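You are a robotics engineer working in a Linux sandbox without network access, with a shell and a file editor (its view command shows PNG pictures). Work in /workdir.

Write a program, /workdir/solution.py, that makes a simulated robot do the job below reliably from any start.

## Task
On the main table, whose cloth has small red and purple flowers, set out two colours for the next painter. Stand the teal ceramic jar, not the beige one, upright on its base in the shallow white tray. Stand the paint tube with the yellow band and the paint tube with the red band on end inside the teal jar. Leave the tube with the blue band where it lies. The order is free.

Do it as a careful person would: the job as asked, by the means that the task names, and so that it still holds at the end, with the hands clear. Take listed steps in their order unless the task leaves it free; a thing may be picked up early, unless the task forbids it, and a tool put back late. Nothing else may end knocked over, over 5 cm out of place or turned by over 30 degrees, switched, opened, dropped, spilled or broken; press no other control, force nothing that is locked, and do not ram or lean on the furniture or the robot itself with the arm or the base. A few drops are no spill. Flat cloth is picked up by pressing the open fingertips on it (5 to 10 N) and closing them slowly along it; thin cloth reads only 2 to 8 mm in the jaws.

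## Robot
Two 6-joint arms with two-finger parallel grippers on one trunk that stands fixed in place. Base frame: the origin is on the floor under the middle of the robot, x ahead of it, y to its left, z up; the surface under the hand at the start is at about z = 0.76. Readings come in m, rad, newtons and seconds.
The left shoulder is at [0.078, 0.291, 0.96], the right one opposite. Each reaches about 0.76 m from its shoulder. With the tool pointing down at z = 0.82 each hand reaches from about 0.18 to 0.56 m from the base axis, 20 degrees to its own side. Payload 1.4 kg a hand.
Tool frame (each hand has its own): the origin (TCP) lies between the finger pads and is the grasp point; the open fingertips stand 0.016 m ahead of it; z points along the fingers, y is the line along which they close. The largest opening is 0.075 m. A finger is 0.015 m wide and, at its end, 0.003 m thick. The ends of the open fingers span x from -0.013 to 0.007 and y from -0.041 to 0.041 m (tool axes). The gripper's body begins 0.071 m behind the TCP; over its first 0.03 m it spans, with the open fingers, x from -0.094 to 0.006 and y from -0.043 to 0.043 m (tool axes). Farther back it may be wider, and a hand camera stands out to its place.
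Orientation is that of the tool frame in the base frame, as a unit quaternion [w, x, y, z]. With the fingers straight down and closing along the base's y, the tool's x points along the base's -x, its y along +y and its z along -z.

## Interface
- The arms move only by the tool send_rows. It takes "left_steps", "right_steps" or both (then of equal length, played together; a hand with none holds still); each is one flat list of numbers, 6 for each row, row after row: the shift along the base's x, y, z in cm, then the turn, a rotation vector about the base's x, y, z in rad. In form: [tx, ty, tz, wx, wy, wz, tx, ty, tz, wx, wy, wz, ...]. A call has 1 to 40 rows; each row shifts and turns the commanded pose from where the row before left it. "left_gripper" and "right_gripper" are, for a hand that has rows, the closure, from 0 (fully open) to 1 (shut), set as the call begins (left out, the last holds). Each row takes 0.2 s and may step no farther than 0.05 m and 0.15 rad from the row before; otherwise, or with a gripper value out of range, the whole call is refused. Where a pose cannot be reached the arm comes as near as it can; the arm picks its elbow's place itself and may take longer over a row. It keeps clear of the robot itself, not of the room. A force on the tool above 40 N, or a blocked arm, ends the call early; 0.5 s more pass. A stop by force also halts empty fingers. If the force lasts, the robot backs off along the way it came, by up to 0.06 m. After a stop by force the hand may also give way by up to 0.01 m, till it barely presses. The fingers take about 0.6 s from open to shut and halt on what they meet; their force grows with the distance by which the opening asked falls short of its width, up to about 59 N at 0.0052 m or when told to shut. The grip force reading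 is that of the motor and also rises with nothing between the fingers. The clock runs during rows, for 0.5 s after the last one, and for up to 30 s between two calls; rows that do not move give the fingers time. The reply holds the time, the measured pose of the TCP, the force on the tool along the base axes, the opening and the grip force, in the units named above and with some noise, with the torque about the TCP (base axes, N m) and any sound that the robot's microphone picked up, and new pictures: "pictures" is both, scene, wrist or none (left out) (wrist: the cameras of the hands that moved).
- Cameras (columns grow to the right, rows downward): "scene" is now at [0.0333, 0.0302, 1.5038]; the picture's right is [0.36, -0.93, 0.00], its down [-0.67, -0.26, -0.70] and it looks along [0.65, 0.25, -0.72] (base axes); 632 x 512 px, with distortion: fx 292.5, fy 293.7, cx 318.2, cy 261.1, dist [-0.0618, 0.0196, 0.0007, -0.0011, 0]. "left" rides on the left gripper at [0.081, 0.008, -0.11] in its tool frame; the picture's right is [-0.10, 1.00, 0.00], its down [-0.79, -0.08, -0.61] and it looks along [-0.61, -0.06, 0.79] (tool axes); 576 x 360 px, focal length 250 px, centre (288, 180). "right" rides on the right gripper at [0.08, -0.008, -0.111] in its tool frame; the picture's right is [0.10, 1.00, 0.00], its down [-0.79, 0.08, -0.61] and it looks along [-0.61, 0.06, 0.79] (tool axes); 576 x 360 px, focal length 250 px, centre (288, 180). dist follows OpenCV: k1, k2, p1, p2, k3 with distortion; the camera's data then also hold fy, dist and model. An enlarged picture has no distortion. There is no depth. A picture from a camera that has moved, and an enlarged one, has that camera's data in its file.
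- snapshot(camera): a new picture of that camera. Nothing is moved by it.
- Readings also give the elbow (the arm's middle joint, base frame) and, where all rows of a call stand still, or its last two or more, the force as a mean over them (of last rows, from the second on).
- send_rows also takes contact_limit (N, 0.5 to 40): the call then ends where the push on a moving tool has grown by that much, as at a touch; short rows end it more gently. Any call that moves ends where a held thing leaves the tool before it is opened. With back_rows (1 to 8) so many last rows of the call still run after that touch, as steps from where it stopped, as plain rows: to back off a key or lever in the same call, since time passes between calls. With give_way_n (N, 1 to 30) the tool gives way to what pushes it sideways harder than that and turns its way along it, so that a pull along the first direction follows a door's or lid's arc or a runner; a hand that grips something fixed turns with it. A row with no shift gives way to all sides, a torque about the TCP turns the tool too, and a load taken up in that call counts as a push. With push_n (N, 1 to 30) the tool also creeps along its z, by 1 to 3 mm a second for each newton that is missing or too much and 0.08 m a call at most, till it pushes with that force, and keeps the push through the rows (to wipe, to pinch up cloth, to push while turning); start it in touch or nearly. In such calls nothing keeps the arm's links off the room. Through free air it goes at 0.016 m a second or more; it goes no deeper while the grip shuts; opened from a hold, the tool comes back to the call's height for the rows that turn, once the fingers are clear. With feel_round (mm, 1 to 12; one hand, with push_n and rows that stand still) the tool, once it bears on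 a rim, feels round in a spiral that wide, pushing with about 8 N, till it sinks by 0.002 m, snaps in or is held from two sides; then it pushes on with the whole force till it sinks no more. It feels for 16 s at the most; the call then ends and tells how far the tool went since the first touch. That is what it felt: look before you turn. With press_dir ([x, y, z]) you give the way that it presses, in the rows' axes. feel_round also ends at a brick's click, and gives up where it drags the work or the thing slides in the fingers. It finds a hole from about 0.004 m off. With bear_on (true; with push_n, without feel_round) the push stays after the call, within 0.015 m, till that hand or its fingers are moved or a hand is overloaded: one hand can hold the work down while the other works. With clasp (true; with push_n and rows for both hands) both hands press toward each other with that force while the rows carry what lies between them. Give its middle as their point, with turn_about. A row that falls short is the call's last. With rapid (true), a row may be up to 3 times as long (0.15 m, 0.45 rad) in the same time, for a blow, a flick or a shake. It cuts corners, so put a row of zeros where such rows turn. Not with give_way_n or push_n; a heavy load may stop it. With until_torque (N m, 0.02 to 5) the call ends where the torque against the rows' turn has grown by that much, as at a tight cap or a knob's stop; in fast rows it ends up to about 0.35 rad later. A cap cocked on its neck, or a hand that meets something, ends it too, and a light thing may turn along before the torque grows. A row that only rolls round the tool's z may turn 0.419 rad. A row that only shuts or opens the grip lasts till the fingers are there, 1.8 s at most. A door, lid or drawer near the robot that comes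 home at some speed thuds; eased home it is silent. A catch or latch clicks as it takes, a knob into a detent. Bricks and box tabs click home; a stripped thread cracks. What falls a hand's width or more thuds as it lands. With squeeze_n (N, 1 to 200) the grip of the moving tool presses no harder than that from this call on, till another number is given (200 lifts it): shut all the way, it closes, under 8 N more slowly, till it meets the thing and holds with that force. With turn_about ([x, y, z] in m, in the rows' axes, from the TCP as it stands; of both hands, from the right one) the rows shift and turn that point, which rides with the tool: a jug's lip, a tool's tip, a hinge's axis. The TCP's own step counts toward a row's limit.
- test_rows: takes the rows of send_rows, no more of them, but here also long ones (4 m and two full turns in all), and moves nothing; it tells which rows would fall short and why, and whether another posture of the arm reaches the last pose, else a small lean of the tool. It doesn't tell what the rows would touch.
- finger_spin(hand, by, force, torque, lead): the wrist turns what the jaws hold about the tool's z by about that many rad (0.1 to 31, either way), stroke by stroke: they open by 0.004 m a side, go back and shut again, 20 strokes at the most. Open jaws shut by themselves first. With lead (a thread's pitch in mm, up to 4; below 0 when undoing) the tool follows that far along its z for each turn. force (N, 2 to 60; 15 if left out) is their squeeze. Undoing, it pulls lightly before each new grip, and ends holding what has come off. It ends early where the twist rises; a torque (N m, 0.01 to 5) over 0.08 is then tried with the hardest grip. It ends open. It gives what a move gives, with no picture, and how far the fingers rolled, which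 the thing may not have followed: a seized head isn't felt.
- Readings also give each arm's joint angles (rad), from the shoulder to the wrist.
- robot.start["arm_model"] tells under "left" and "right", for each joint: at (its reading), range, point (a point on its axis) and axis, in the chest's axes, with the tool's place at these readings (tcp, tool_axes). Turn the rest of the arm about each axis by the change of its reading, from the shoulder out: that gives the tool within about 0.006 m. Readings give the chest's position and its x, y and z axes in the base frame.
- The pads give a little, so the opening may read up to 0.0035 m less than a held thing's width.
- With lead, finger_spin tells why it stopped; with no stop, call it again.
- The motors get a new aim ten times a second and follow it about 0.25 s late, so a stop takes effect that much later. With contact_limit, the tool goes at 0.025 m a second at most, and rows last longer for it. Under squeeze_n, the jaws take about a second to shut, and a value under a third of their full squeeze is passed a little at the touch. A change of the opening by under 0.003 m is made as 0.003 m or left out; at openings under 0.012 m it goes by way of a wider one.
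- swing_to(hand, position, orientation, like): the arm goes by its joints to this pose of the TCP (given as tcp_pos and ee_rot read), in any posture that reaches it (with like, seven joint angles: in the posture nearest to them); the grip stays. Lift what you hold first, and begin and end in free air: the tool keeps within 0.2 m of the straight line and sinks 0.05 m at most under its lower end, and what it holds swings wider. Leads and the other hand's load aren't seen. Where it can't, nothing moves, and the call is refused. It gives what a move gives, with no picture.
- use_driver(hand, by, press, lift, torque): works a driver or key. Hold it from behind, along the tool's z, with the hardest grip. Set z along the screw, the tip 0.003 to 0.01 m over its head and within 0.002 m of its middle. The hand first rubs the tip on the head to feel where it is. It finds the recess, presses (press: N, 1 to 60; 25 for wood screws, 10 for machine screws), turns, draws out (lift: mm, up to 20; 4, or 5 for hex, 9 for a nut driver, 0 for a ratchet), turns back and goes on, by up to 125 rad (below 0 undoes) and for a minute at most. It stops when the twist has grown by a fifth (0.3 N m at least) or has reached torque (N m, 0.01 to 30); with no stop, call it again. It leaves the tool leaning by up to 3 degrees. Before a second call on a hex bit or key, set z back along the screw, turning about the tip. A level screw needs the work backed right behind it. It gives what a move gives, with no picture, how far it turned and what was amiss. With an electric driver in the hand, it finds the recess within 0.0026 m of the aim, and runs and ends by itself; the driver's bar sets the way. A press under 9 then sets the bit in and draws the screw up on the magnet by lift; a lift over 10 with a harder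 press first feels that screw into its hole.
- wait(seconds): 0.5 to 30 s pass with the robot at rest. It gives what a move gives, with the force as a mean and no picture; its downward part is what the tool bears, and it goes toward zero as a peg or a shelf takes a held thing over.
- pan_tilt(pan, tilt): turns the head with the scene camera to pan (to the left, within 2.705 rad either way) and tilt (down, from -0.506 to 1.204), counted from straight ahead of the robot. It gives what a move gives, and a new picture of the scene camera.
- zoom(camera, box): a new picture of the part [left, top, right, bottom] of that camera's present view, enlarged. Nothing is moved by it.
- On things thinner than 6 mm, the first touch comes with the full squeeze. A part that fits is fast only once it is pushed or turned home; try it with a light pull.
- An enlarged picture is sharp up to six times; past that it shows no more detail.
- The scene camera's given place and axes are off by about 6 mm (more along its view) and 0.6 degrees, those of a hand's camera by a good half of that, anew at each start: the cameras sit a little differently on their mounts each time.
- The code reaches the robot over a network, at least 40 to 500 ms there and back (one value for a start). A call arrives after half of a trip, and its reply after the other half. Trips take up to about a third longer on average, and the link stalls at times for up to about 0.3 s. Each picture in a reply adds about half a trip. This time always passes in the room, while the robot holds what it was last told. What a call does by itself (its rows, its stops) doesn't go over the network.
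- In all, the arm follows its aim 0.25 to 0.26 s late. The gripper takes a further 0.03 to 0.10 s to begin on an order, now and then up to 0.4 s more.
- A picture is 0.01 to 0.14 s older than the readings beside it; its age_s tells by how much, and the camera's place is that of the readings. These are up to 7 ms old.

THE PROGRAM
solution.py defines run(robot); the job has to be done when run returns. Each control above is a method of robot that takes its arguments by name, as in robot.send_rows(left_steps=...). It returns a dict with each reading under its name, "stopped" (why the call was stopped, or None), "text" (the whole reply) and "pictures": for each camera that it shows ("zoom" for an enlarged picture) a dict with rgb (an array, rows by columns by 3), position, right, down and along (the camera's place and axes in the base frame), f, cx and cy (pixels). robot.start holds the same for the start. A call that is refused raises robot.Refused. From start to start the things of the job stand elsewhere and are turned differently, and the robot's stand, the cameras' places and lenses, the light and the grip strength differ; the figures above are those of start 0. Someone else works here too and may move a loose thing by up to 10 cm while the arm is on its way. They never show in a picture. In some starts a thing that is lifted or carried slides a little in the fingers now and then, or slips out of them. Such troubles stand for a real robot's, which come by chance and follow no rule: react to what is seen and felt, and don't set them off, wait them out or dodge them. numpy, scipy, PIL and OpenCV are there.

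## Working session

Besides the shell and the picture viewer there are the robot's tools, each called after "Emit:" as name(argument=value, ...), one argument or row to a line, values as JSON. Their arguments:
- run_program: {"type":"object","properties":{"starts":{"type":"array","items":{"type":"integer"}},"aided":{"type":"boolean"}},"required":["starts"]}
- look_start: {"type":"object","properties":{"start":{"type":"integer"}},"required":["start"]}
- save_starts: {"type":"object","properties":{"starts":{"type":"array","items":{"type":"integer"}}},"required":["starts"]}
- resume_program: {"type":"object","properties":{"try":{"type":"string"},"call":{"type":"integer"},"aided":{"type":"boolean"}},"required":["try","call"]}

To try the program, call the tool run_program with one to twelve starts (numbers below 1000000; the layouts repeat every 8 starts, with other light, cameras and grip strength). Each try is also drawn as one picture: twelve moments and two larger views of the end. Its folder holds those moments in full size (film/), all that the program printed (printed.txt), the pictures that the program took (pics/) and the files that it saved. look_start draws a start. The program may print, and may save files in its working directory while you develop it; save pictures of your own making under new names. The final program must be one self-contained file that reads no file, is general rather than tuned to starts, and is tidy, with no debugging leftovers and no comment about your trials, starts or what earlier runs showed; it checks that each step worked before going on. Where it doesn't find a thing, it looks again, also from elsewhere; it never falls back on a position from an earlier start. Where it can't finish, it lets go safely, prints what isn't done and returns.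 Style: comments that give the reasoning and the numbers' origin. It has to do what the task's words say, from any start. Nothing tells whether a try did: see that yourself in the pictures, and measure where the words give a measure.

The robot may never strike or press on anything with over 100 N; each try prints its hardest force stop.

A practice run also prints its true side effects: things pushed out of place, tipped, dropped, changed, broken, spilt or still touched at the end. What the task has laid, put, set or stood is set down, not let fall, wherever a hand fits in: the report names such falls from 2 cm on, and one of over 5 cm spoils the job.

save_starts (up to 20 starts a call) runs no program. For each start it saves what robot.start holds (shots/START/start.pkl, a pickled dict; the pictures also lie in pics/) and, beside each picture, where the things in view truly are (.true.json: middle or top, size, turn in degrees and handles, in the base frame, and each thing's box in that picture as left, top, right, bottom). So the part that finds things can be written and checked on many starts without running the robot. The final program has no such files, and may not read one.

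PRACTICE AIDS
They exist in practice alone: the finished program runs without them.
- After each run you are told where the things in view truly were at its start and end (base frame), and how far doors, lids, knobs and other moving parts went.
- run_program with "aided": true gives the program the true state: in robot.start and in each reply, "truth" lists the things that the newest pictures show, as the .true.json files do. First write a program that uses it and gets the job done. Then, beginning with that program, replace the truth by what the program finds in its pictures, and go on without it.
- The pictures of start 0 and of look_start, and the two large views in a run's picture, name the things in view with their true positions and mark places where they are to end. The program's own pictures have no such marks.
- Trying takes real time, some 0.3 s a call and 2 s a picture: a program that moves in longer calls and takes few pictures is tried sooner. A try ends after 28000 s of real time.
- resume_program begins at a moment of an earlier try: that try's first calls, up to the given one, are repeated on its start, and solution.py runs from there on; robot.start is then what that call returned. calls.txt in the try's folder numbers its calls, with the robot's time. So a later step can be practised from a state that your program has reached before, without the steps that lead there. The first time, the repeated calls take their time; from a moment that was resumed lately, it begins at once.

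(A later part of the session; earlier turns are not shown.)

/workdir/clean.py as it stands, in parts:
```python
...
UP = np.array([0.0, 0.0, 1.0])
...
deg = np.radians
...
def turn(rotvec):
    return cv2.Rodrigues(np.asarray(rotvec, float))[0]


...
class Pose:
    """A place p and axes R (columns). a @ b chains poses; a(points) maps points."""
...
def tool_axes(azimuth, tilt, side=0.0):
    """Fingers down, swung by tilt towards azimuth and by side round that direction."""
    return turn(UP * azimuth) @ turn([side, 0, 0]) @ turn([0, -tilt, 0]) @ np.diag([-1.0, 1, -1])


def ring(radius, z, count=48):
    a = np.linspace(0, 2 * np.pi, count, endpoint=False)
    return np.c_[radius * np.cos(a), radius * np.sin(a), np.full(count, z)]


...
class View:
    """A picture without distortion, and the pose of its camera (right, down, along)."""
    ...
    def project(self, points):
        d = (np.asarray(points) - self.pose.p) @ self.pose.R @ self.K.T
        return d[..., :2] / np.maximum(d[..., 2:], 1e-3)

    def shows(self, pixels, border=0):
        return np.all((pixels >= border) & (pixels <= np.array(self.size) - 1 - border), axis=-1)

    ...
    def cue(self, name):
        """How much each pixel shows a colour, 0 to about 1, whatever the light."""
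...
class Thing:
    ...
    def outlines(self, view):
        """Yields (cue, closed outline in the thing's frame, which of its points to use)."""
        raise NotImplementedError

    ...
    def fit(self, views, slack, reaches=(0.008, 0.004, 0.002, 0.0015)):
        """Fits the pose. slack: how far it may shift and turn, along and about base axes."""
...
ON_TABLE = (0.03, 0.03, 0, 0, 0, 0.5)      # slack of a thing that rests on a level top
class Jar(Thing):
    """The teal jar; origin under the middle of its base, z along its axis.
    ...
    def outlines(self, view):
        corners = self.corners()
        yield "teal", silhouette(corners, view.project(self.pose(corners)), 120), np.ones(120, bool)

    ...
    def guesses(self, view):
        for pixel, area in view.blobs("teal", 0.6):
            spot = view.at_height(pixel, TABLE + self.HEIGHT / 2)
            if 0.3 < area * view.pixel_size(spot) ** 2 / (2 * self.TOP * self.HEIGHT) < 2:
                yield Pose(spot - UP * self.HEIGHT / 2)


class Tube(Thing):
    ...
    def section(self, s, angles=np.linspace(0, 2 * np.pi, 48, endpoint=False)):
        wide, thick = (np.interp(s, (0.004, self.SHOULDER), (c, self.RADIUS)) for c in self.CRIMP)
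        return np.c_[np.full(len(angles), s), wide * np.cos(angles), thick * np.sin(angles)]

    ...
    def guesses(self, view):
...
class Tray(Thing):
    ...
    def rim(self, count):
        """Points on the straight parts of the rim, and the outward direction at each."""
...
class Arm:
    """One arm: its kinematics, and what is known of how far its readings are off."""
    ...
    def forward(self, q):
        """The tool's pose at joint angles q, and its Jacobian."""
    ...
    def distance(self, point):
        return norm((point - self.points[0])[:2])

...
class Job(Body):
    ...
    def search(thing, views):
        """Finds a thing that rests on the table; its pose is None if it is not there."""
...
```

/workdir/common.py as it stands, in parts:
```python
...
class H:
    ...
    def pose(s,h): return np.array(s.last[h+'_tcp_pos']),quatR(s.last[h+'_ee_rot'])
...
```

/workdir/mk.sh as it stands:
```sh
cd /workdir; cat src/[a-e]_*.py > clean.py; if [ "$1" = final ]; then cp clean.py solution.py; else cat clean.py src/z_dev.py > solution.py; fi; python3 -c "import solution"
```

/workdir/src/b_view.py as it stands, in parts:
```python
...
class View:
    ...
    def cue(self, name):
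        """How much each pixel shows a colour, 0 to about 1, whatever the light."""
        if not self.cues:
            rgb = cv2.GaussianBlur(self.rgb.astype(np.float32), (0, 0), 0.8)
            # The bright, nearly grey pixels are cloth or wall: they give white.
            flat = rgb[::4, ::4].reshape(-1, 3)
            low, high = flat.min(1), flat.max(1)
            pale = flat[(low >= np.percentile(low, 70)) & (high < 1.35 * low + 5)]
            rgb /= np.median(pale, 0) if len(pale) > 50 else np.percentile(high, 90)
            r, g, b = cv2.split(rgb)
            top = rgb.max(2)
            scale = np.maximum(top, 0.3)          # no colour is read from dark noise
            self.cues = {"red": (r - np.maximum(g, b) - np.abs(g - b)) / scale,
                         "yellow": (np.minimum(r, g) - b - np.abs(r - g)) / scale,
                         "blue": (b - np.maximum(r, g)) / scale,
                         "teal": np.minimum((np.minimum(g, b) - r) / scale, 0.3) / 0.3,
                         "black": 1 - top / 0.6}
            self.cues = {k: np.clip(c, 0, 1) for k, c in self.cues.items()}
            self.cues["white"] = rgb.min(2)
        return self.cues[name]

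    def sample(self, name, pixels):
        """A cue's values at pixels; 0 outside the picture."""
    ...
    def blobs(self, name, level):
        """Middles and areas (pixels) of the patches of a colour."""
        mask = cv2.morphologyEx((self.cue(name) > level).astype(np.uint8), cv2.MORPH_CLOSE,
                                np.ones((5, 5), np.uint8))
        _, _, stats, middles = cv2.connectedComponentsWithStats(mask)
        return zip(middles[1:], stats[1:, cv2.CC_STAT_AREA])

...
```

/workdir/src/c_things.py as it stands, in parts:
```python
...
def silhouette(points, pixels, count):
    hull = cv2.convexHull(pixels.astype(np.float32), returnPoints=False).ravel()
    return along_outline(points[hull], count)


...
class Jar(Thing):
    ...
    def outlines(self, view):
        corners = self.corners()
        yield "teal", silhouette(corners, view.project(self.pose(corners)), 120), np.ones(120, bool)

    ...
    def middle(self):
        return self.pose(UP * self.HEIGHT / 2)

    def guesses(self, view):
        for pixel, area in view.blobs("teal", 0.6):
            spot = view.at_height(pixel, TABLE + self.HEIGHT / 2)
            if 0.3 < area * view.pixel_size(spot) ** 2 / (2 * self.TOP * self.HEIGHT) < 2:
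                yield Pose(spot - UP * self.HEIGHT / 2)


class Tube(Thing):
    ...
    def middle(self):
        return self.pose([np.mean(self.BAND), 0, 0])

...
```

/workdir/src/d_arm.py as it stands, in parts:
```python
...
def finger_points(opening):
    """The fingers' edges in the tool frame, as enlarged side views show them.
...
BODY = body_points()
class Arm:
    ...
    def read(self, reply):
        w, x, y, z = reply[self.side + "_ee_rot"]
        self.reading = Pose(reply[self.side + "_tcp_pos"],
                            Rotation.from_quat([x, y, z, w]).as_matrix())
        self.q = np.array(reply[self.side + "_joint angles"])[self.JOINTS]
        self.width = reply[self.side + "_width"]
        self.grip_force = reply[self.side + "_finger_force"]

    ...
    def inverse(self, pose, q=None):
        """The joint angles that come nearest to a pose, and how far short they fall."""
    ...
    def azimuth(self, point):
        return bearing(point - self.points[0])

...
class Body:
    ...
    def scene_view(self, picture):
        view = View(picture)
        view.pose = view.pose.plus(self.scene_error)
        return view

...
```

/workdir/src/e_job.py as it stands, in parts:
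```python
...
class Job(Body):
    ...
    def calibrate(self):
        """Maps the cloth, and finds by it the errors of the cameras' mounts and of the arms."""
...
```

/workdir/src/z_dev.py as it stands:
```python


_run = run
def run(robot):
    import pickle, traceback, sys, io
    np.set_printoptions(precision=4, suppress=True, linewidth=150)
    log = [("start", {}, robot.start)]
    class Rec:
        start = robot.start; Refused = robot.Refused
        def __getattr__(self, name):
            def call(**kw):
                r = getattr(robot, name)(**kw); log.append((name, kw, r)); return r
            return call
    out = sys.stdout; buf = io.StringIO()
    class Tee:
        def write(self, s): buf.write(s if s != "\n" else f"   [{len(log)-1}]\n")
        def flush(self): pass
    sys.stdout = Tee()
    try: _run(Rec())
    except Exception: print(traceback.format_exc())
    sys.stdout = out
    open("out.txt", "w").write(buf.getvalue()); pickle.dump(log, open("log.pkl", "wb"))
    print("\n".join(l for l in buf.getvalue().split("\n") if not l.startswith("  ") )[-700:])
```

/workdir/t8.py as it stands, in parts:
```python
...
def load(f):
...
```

```bash
cd /workdir && cat runs/014*/out.txt
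```

```text
to True qc [0.925 0.65  0.125] qc-q [  9.   6. -13.] dx,dz [-2.   5.8]
still True qc [0.925 0.65  0.125] qc-q [  7.   6. -13.] dx,dz [-1.9  5.5]
J2+0.020 True qc [0.945 0.65  0.125] qc-q [13. -3. -2.] dx,dz [-2.1  8.1]
J2+0.010 True qc [0.955 0.65  0.125] qc-q [16.  2. -2.] dx,dz [-1.9 11.8]
J2+0.005 True qc [0.96  0.65  0.125] qc-q [16.  2. -1.] dx,dz [-1.9 12.1]
J2+0.005 True qc [0.965 0.65  0.125] qc-q [17. -4.  1.] dx,dz [-2. 10.]
J2-0.010 True qc [0.955 0.65  0.125] qc-q [ 0. 11. -9.] dx,dz [-0.3  3.9]
J2-0.010 True qc [0.945 0.65  0.125] qc-q [ -8.  11. -11.] dx,dz [ 0.7 -2.9]
J2-0.010 True qc [0.935 0.65  0.125] qc-q [-13.   2.  -8.] dx,dz [ 1.4 -9.1]
still True qc [0.935 0.65  0.125] qc-q [-14.   2.  -8.] dx,dz [ 1.4 -9.6]
to True qc [1.025 0.45  0.225] qc-q [ 9. -2. -4.] dx,dz [-1.7  5.2]
still True qc [1.025 0.45  0.225] qc-q [ 9. -2. -4.] dx,dz [-1.7  5.4]
J2+0.020 True qc [1.045 0.45  0.225] qc-q [7. 0. 2.] dx,dz [-0.5  5.1]
J2+0.010 True qc [1.055 0.45  0.225] qc-q [ 3.  8. -4.] dx,dz [-0.5  5. ]
J2+0.005 True qc [1.06  0.45  0.225] qc-q [  1.   3. -11.] dx,dz [-0.7 -0.7]
J2+0.005 True qc [1.065 0.45  0.225] qc-q [ 14. -18.   9.] dx,dz [-0.7  3.2]
J2-0.010 True qc [1.055 0.45  0.225] qc-q [  3. -14.   5.] dx,dz [ 0.4 -3.7]
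J2-0.010 True qc [1.045 0.45  0.225] qc-q [-4. -2.  0.] dx,dz [ 0.4 -3.2]
J2-0.010 True qc [1.035 0.45  0.225] qc-q [-21.  28. -21.] dx,dz [ 1.2 -6. ]
still True qc [1.035 0.45  0.225] qc-q [-21.  28. -21.] dx,dz [ 1.2 -6. ]
to True qc [1.1 0.3 0.3] qc-q [ 16. -19.   7.] dx,dz [-1.5  3.9]
still True qc [1.1 0.3 0.3] qc-q [ 16. -19.   7.] dx,dz [-1.4  3.8]
J2+0.020 True qc [1.12 0.3  0.3 ] qc-q [ 36. -44.  24.] dx,dz [-2.1  9.6]
J2+0.010 True qc [1.13 0.3  0.3 ] qc-q [ 22. -49.  22.] dx,dz [-0.2 -1.9]
J2+0.005 True qc [1.135 0.3   0.3  ] qc-q [ 28. -63.  35.] dx,dz [-0.1 -1.7]
J2+0.005 True qc [1.14 0.3  0.3 ] qc-q [ 25. -44.  22.] dx,dz [-0.6  3. ]
J2-0.010 True qc [1.13 0.3  0.3 ] qc-q [20.  5. 17.] dx,dz [-1.3 21.4]
J2-0.010 True qc [1.12 0.3  0.3 ] qc-q [-16.   2. -12.] dx,dz [  1.2 -13.4]
J2-0.010 True qc [1.11 0.3  0.3 ] qc-q [ -4. -21.   3.] dx,dz [  1.1 -11.6]
still True qc [1.11 0.3  0.3 ] qc-q [ -4. -21.   3.] dx,dz [  1.1 -11.7]
to True qc [1.175 0.15  0.375] qc-q [  81. -187.   91.] dx,dz [ 1.2 -7.9]
still True qc [1.175 0.15  0.375] qc-q [  79. -192.   89.] dx,dz [  1.3 -12. ]
J2+0.020 True qc [1.195 0.15  0.375] qc-q [ 120. -255.  134.] dx,dz [-0.2 -2.1]
J2+0.010 True qc [1.205 0.15  0.375] qc-q [ 130. -260.  139.] dx,dz [-0.9  3. ]
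J2+0.005 True qc [1.21  0.15  0.375] qc-q [ 131. -271.  141.] dx,dz [-1.   0.1]
J2+0.005 True qc [1.215 0.15  0.375] qc-q [ 126. -258.  138.] dx,dz [-0.7  0.6]
J2-0.010 True qc [1.205 0.15  0.375] qc-q [  93. -166.   85.] dx,dz [-1.2  9.5]
J2-0.010 True qc [1.195 0.15  0.375] qc-q [ 116. -257.  136.] dx,dz [ 0.4 -5.7]
J2-0.010 True qc [1.185 0.15  0.375] qc-q [ 117. -248.  134.] dx,dz [ 0.4 -1.5]
still True qc [1.185 0.15  0.375] qc-q [ 117. -253.  134.] dx,dz [ 0.6 -4.3]
```

```bash
cd /workdir && cat > t12.py <<'E'
import pickle,numpy as np
import clean as S
from scipy.optimize import brentq
np.set_printoptions(precision=3,suppress=True,linewidth=190)
st=pickle.load(open('shots/1/start.pkl','rb')); arm=S.Arm(st,'left')
print(arm.points,arm.low,arm.high)
for z in (0.875,0.85):
  for q3 in (0.3,0.45,0.6,0.75):
    row=[]
    for tilt in (50,55,60,65,70,75,80,85,90):
        def f(q2):
            q=np.array([0,q2,q3,np.pi/2*0+0,1.5708,0]); 
            # wrist pitch from tilt
            q[3]=brentq(lambda a: np.degrees(np.arctan2(*(arm.forward(np.r_[q[:3],a,q[4:]])[0].R[[0,2],2]*[1,-1])))-tilt,-0.6,1.0)
            return arm.forward(q)[0](S.TIP_CORNER)
        try:
            q2=brentq(lambda a:f(a)[2]-z,0.95,1.5); row.append(arm.distance(f(q2)))
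        except Exception as e: row.append(np.nan)
    print(z,q3,np.array(row))
E
python3 t12.py
```

```text
[[0.06  0.3   0.919]
 [0.078 0.291 0.96 ]
 [0.105 0.278 1.222]
 [0.332 0.168 1.24 ]
 [0.367 0.151 1.166]
 [0.332 0.168 1.131]] [-2.583 -1.536  0.035 -1.536  0.035 -2.059] [3.019 2.059 3.054 1.536 3.107 2.059]
0.875 0.3 [  nan 0.706 0.725 0.742 0.757 0.769   nan   nan   nan]
0.875 0.45 [0.683 0.703 0.722 0.739 0.754 0.767 0.777 0.784   nan]
0.875 0.6 [0.677 0.698 0.717 0.734 0.749 0.761 0.771 0.779 0.783]
0.875 0.75 [0.669 0.689 0.708 0.725 0.74  0.753 0.763 0.77    nan]
0.85 0.3 [  nan 0.711 0.729 0.745 0.759   nan   nan   nan   nan]
0.85 0.45 [0.688 0.708 0.726 0.742 0.756 0.768 0.777   nan   nan]
0.85 0.6 [0.683 0.702 0.721 0.737 0.751 0.762 0.771 0.777   nan]
0.85 0.75 [0.674 0.694 0.712 0.728 0.742 0.754 0.763 0.769   nan]
```

```bash
cd /workdir && cat > dv.py <<'E'
import pickle,numpy as np,cv2
import clean as S
from clean import *
np.set_printoptions(precision=4,suppress=True,linewidth=190)
def draw(view,things,im=None,col=(255,0,255)):
    im=view.rgb.copy() if im is None else im
    for t in things:
        if t.pose is None: continue
        if isinstance(t,Tray): L=[t.rim(25)[0]]
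        else: L=[o[1][o[2]] for o in t.outlines(view)]
        if isinstance(t,Tube): L.append(t.section(0))
        for P in L:
            for u,v in view.project(t.pose(P)): cv2.circle(im,(int(round(u*4)),int(round(v*4))),3,col,-1,shift=2)
    return im
def grey(a): return np.dstack([(np.clip(a,0,1)*255).astype(np.uint8)]*3)
def save(name,ims,cols=3,scale=1.0):
    h=max(i.shape[0] for i in ims); w=max(i.shape[1] for i in ims); rows=-(-len(ims)//cols)
    M=np.zeros((rows*h,cols*w,3),np.uint8)
    for k,i in enumerate(ims): M[k//cols*h:k//cols*h+i.shape[0],k%cols*w:k%cols*w+i.shape[1]]=i
    cv2.imwrite(name,cv2.resize(M,None,fx=scale,fy=scale,interpolation=cv2.INTER_AREA)[...,::-1])
def load(run): return pickle.load(open(run+'/log.pkl','rb'))
def pic(L,i):
    p=L[i][2]['pictures']; return View(p[list(p)[0]])
E
python3 - <<'E'
from dv import *
L=load('runs/008_start1'); print([(i,n) for i,(n,k,r) in enumerate(L) if n in('zoom','snapshot') and i>40])
v=pic(L,48); j=Jar(); Job.search(j,[v]); print(j.pose.p,j.quality)
c=lambda im: cv2.resize(im[230:480,90:340],None,fx=2,fy=2)
ims=[c(draw(v,[j])),c(grey(v.cue('teal')))]
for i in (96,98): ims+= [pic(L,i).rgb,grey(pic(L,i).cue('teal'))]
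save('tmp/m5.png',[ims[k] for k in (0,2,4,1,3,5)],3,0.9)
E
```

```text
[(41, 'snapshot'), (48, 'zoom'), (49, 'zoom'), (50, 'zoom'), (51, 'zoom'), (53, 'snapshot'), (54, 'zoom'), (57, 'snapshot'), (58, 'zoom'), (60, 'snapshot'), (61, 'zoom'), (67, 'snapshot'), (68, 'zoom'), (69, 'zoom'), (72, 'snapshot'), (73, 'zoom'), (74, 'zoom'), (84, 'snapshot'), (85, 'zoom'), (86, 'zoom'), (89, 'snapshot'), (90, 'zoom'), (91, 'zoom'), (96, 'snapshot'), (98, 'snapshot'), (101, 'snapshot')]Traceback (most recent call last):
  File "<stdin>", line 3, in <module>
AttributeError: 'NoneType' object has no attribute 'p'
```

View /workdir/tmp/m5.png

```text
The path /workdir/tmp/m5.png does not exist. Please provide a valid path.
```

```bash
cd /workdir && cat >> dv.py <<'E'
class Replay:
    Refused=RuntimeError
    def __init__(s,L): s.L=L; s.start=L[0][2]; s.i=0
    def __getattr__(s,name):
        def call(**kw):
            s.i+=1
            if s.i>=len(s.L) or s.L[s.i][0]!=name: raise StopIteration(f'{s.i} {name}')
            return s.L[s.i][2]
        return call
def calibrated(L):
    J=Job(Replay(L)); J.calibrate(); return J
def sview(J,L,i):
    p=L[i][2]['pictures']; return J.scene_view(p[list(p)[0]])
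E
python3 - <<'E'
from dv import *
L=load('runs/008_start1'); J=calibrated(L)
v=sview(J,L,48); j=Jar(); j.pose=next(j.guesses(v)); j.fit([v],ON_TABLE); print(j.pose.p,j.quality)
c=lambda im: cv2.resize(im[230:480,90:340],None,fx=2,fy=2)
ims=[c(draw(v,[j])),c(grey(v.cue('teal')))]
for i in (96,98): ims+= [pic(L,i).rgb,grey(pic(L,i).cue('teal'))]
save('tmp/m5.png',[ims[k] for k in (0,2,4,1,3,5)],3,0.9)
E
```

```text
  mount left [-0.3  1.1  2.6]
  mount right [-0.1 -2.2  5.6]
  scene [-0.56 -0.39] 1.0165 4
[1.0907 0.4213 0.76  ] 0.0
```

View /workdir/tmp/m5.png

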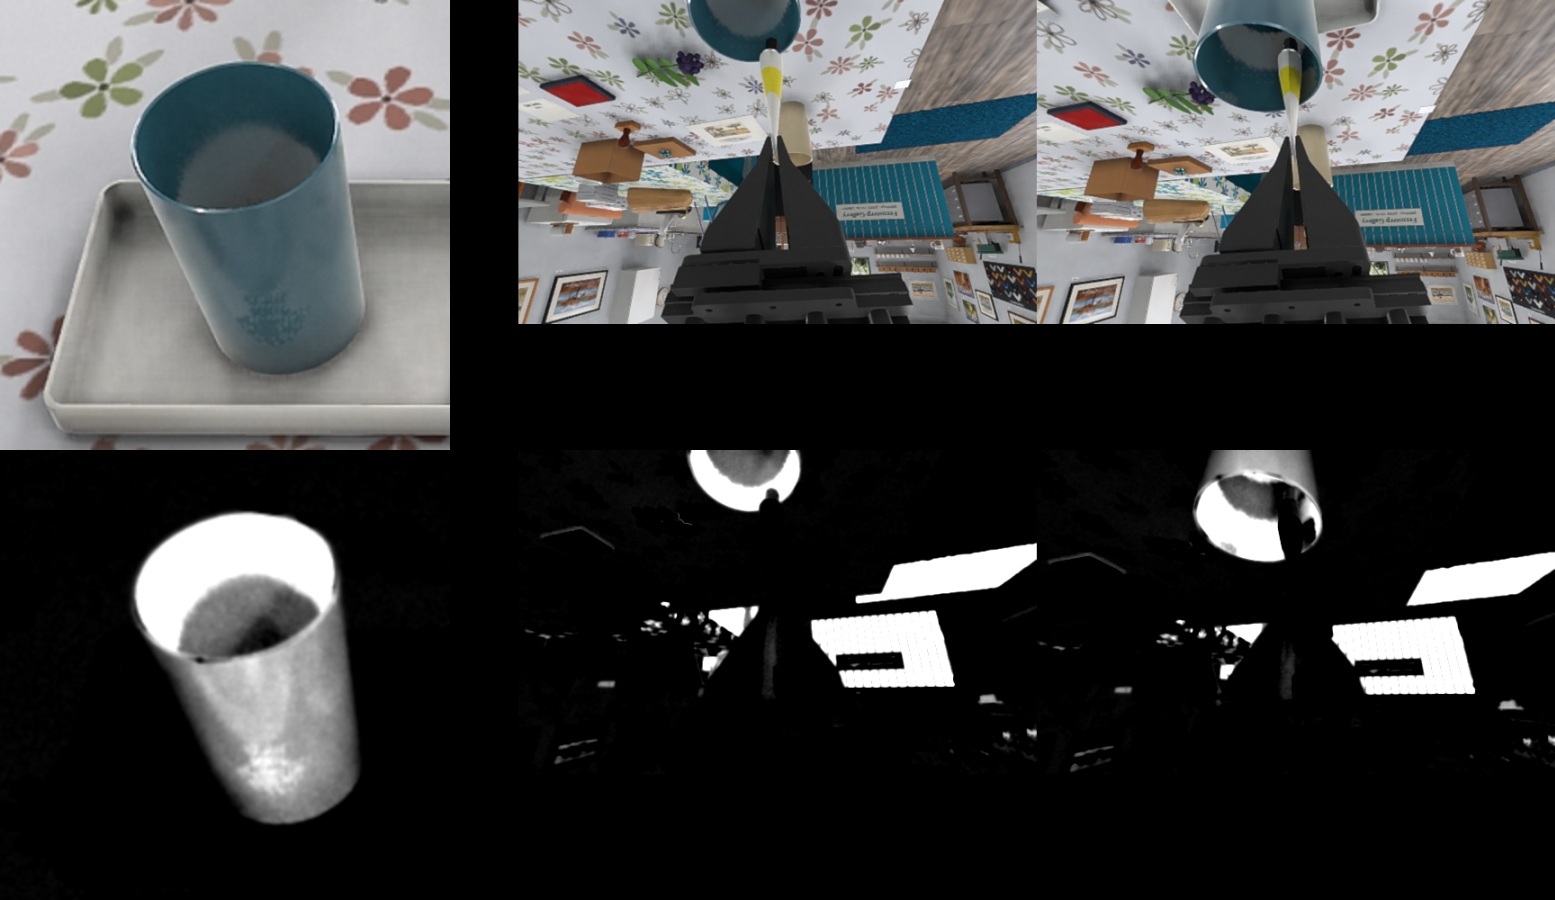

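```bash
cd /workdir && cat > solution.py <<'E'
def run(robot):
    z=[0.0]*6
    def g(**k):
        r=robot.send_rows(right_steps=z*k.pop('n',4),**k); print(k,r['t'],r['right_width'],r['right_finger_force'],r['stopped']); return r
    g(right_gripper=1.0,squeeze_n=20,n=4)
    g(right_gripper=1.0,squeeze_n=25,n=6)
E
```

```text
(no output)
```

Emit:
resume_program(
  try="runs/008_start1",
  call=79,
)

```text
start 1: the program ran to its end; ended at 140 s after 2 calls; force stops 0; side effects: table tube broken; table tube is still touched; picture: runs/015_start1/film.png
truly, at the start (base frame, m): brush jar middle [0.78, 0.21, 0.825], turned 90.0 degrees; white paint tray top [0.58, 0.21, 0.763], turned 90.0 degrees; lemon yellow paint tube middle [0.518, 0.0, 0.771], turned -174.0 degrees; brush jar top [0.78, 0.21, 0.764], turned 90.0 degrees; cadmium red paint tube middle [0.518, -0.05, 0.771], turned 178.0 degrees; ultramarine paint tube middle [0.518, -0.099, 0.771], turned 170.0 degrees; paint tray middle [0.58, 0.21, 0.772], turned 90.0 degrees; drawing pencil middle [0.52, -0.29, 0.764], turned 110.0 degrees
truly, at the end (base frame, m): brush jar middle [0.581, 0.21, 0.829], turned 70.0 degrees; lemon yellow paint tube middle [0.412, 0.005, 0.904], turned -126.0 degrees; brush jar top [0.581, 0.21, 0.768], turned 70.0 degrees; cadmium red paint tube middle [0.518, -0.05, 0.771], turned 178.0 degrees; ultramarine paint tube middle [0.518, -0.099, 0.771], turned 170.0 degrees; paint tray middle [0.58, 0.21, 0.772], turned 90.0 degrees; drawing pencil middle [0.52, -0.29, 0.764], turned 110.0 degrees; silk flower sprig middle [0.72, 0.0, 0.78], turned 100.0 degrees; red ink pad middle [0.74, -0.23, 0.767], turned 90.0 degrees
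{'right_gripper': 1.0, 'squeeze_n': 20} 137.6 0.0221 15.1 None
{'right_gripper': 1.0, 'squeeze_n': 25} 140.1 0.0188 22.1 None
```

```bash
cd /workdir && cat > solution.py <<'E'
def run(robot):
    z=[0.0]*6
    def g(**k):
        r=robot.send_rows(right_steps=z*k.pop('n',4),**k); print(k,r['t'],r['right_width'],r['right_finger_force'],r['stopped']); return r
    g(right_gripper=1.0,squeeze_n=20,n=8)
    g(n=8)
    robot.zoom(camera='scene',box=[260,290,380,390])
    robot.snapshot(camera='right')
E
```

```text
(no output)
```

Emit:
resume_program(
  try="runs/008_start1",
  call=79,
)

```text
start 1: the program ran to its end; ended at 143 s after 4 calls; force stops 0; side effects: table tube is still touched; picture: runs/016_start1/film.png
truly, at the start (base frame, m): brush jar middle [0.78, 0.21, 0.825], turned 90.0 degrees; white paint tray top [0.58, 0.21, 0.763], turned 90.0 degrees; lemon yellow paint tube middle [0.518, 0.0, 0.771], turned -174.0 degrees; brush jar top [0.78, 0.21, 0.764], turned 90.0 degrees; cadmium red paint tube middle [0.518, -0.05, 0.771], turned 178.0 degrees; ultramarine paint tube middle [0.518, -0.099, 0.771], turned 170.0 degrees; paint tray middle [0.58, 0.21, 0.772], turned 90.0 degrees; drawing pencil middle [0.52, -0.29, 0.764], turned 110.0 degrees
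truly, at the end (base frame, m): brush jar middle [0.581, 0.21, 0.829], turned 70.0 degrees; lemon yellow paint tube middle [0.411, 0.005, 0.903], turned -125.0 degrees; brush jar top [0.581, 0.21, 0.768], turned 70.0 degrees; cadmium red paint tube middle [0.518, -0.05, 0.771], turned 178.0 degrees; ultramarine paint tube middle [0.518, -0.099, 0.771], turned 170.0 degrees; paint tray middle [0.58, 0.21, 0.772], turned 90.0 degrees; drawing pencil middle [0.52, -0.29, 0.764], turned 110.0 degrees; silk flower sprig middle [0.72, 0.0, 0.78], turned 100.0 degrees; red ink pad middle [0.74, -0.23, 0.767], turned 90.0 degrees
{'right_gripper': 1.0, 'squeeze_n': 20} 139.8 0.0218 15.5 None
{} 142.2 0.0218 15.8 None
```

```bash
cd /workdir && cat > t13.py <<'E'
from dv import *
st=pickle.load(open('shots/0/start.pkl','rb')); arm=Arm(st,'left'); v=View(st['pictures']['left'])
rim=np.array([0.58,0.16,0.894]); az=arm.azimuth(rim)
out=[]
for roll in (-90,-60,60,90):
 for tilt in (20,30,40):
  for side in (-45,-30,-15,0,15,30,45):
   for h in (0.13,0.16):
    R=tool_axes(az,deg(tilt),deg(side))@turn([0,0,deg(roll)])
    T=Pose(rim+UP*h-R@arm.mount.p,R); v.pose=T@arm.mount
    px=v.project(rim+ring(0.043,0)); q,s=arm.inverse(T)
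    pts=T(np.vstack([BODY,finger_points(0.075)]))
    d=cKDTree(rim+ring(0.043,0)).query(pts)[0].min()
    if v.shows(px,3).all() and s<5e-4: print(roll,tilt,side,h,px.mean(0).round(),q.round(2),round(d,3),round(pts[:,2].min(),3))
E
python3 t13.py
```

```text
-90 20 -45 0.13 [375. 217.] [0.03 1.25 0.55 1.08 0.76 1.59] 0.003 0.857
-90 20 -45 0.16 [373. 216.] [0.03 1.31 0.31 1.26 0.76 1.59] 0.003 0.887
-90 30 -45 0.13 [413. 226.] [0.03 1.06 0.97 0.61 0.78 1.77] 0.003 0.856
-90 30 -45 0.16 [411. 225.] [0.03 1.03 0.9  0.7  0.78 1.77] 0.003 0.886
-90 30 -30 0.13 [435. 149.] [0.01 1.06 0.82 0.8  1.   1.6 ] 0.002 0.872
-90 30 -30 0.16 [432. 150.] [0.01 1.05 0.71 0.91 1.   1.6 ] 0.01 0.902
-90 40 -45 0.16 [453. 240.] [0.03 0.92 1.16 0.32 0.83 1.94] 0.002 0.886
90 20 30 0.13 [220. 157.] [ 0.52  1.13  0.67  1.09  2.14 -1.49] 0.003 0.864
90 20 30 0.16 [221. 158.] [ 0.52  1.16  0.49  1.24  2.14 -1.49] 0.006 0.894
90 20 45 0.13 [241. 226.] [ 0.5   1.12  0.81  0.94  2.38 -1.59] 0.003 0.854
90 20 45 0.16 [242. 225.] [ 0.5   1.11  0.73  1.05  2.38 -1.59] 0.002 0.884
90 30 15 0.16 [146.  96.] [ 0.52  0.96  0.77  0.93  1.92 -1.47] 0.011 0.903
90 30 30 0.13 [177. 170.] [ 0.52  0.98  0.99  0.7   2.15 -1.6 ] 0.003 0.865
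90 30 30 0.16 [180. 171.] [ 0.52  0.96  0.91  0.8   2.15 -1.6 ] 0.006 0.895
90 30 45 0.13 [207. 239.] [ 0.5   0.99  1.11  0.52  2.36 -1.78] 0.003 0.851
90 30 45 0.16 [209. 238.] [ 0.5   0.95  1.06  0.61  2.36 -1.78] 0.003 0.881
90 40 30 0.13 [130. 189.] [ 0.51  0.9   1.21  0.36  2.13 -1.72] 0.003 0.87
90 40 30 0.16 [134. 189.] [ 0.51  0.86  1.15  0.46  2.13 -1.72] 0.007 0.9
90 40 45 0.16 [174. 256.] [ 0.49  0.87  1.28  0.24  2.31 -1.95] 0.002 0.879
```

```bash
cd /workdir && python3 - <<'E'
s=open('src/b_view.py').read()
s=s.replace('''                         "teal": np.minimum((np.minimum(g, b) - r) / scale, 0.3) / 0.3,
''','''                         "teal": (np.minimum(g, b) - r) / scale / 0.2,
''')
s=s.replace('''            self.cues["white"] = rgb.min(2)
''','''            self.cues["white"] = rgb.min(2)
            # Where the jar's glaze mirrors something white it is hardly teal, but still dark.
            self.cues["glaze"] = 0.6 * (self.cues["teal"] + np.clip(1 - rgb.min(2), 0, 0.6))
''')
open('src/b_view.py','w').write(s)
s=open('src/c_things.py').read()
s=s.replace('''        yield "teal", silhouette(corners, view.project(self.pose(corners)), 120), np.ones(120, bool)''','''        yield "glaze", silhouette(corners, view.project(self.pose(corners)), 120), np.ones(120, bool)''')
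s=s.replace('view.blobs("teal", 0.6)','view.blobs("teal", 0.45)')
open('src/c_things.py','w').write(s)
E
bash mk.sh; cat > t14.py <<'E'
from dv import *
import glob
R=(0.016,0.008,0.004,0.002,0.0015)
ims=[]
def show(v,j):
    u,w=v.project(j.middle()).astype(int); im=draw(v,[j]); im=np.pad(im,((100,100),(100,100),(0,0)))
    ims.append(cv2.resize(im[w:w+200,u:u+200],None,fx=1.6,fy=1.6))
for f in sorted(glob.glob('runs/00[45]*')):
    L=load(f); v=[View(r['pictures']['zoom']) for n,c,r in L if n=='tile'][0]
    j=Jar(); res=[]
    for g in j.guesses(v):
        j.pose=g; res.append((j.fit([v],ON_TABLE,R),j.pose))
    q,j.pose=max(res,key=lambda r:r[0]); print(f,[round(r[0],2) for r in res],j.pose.p); show(v,j)
for run,i in (('runs/008_start1',3),('runs/008_start1',48),('runs/007_start1',50)):
    L=load(run); J=calibrated(L); v=sview(J,L,i); j=Jar(); res=[]
    for g in j.guesses(v):
        j.pose=g; res.append((j.fit([v],ON_TABLE,R),j.pose))
    q,j.pose=max(res,key=lambda r:r[0]); print([round(r[0],2) for r in res],j.pose.p,J.tray.pose.p); show(v,j)
    j.fit([v],(0.03,0.03,0.01,0.3,0.3,0),R); print('  free',j.quality,j.pose.p,j.pose.R[:,2]); show(v,j)
save('tmp/m6.png',ims,4)
E
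python3 t14.py | grep -v "mount\|scene"
```

```text
runs/004_start0 [0.0, np.float64(0.12), np.float64(0.88)] [0.775  0.1613 0.76  ]
runs/004_start1 [0.0, np.float64(0.72)] [0.7729 0.2242 0.76  ]
runs/004_start4 [np.float64(0.1), np.float64(0.88)] [0.7859 0.1627 0.76  ]
runs/004_start7 [0.0, np.float64(0.94)] [0.7753 0.1617 0.76  ]
runs/005_start3 [0.0, np.float64(0.15), np.float64(0.94)] [0.7646 0.154  0.76  ]
[0.0, np.float64(0.91)] [0.766  0.2143 0.76  ] [0.5683 0.2129 0.76  ]
  free 0.9083333333333333 [0.7693 0.2153 0.7543] [0.0486 0.015  0.9987]
[0.0, np.float64(0.68)] [0.5736 0.2141 0.76  ] [0.5683 0.2129 0.76  ]
  free 0.75 [0.5704 0.2152 0.758 ] [ 0.0533 -0.0003  0.9986]
[0.0, np.float64(0.09)] [0.6052 0.2434 0.76  ] [0.5678 0.2127 0.76  ]
  free 0.25 [0.5923 0.2285 0.7641] [0.1421 0.1544 0.9777]
```

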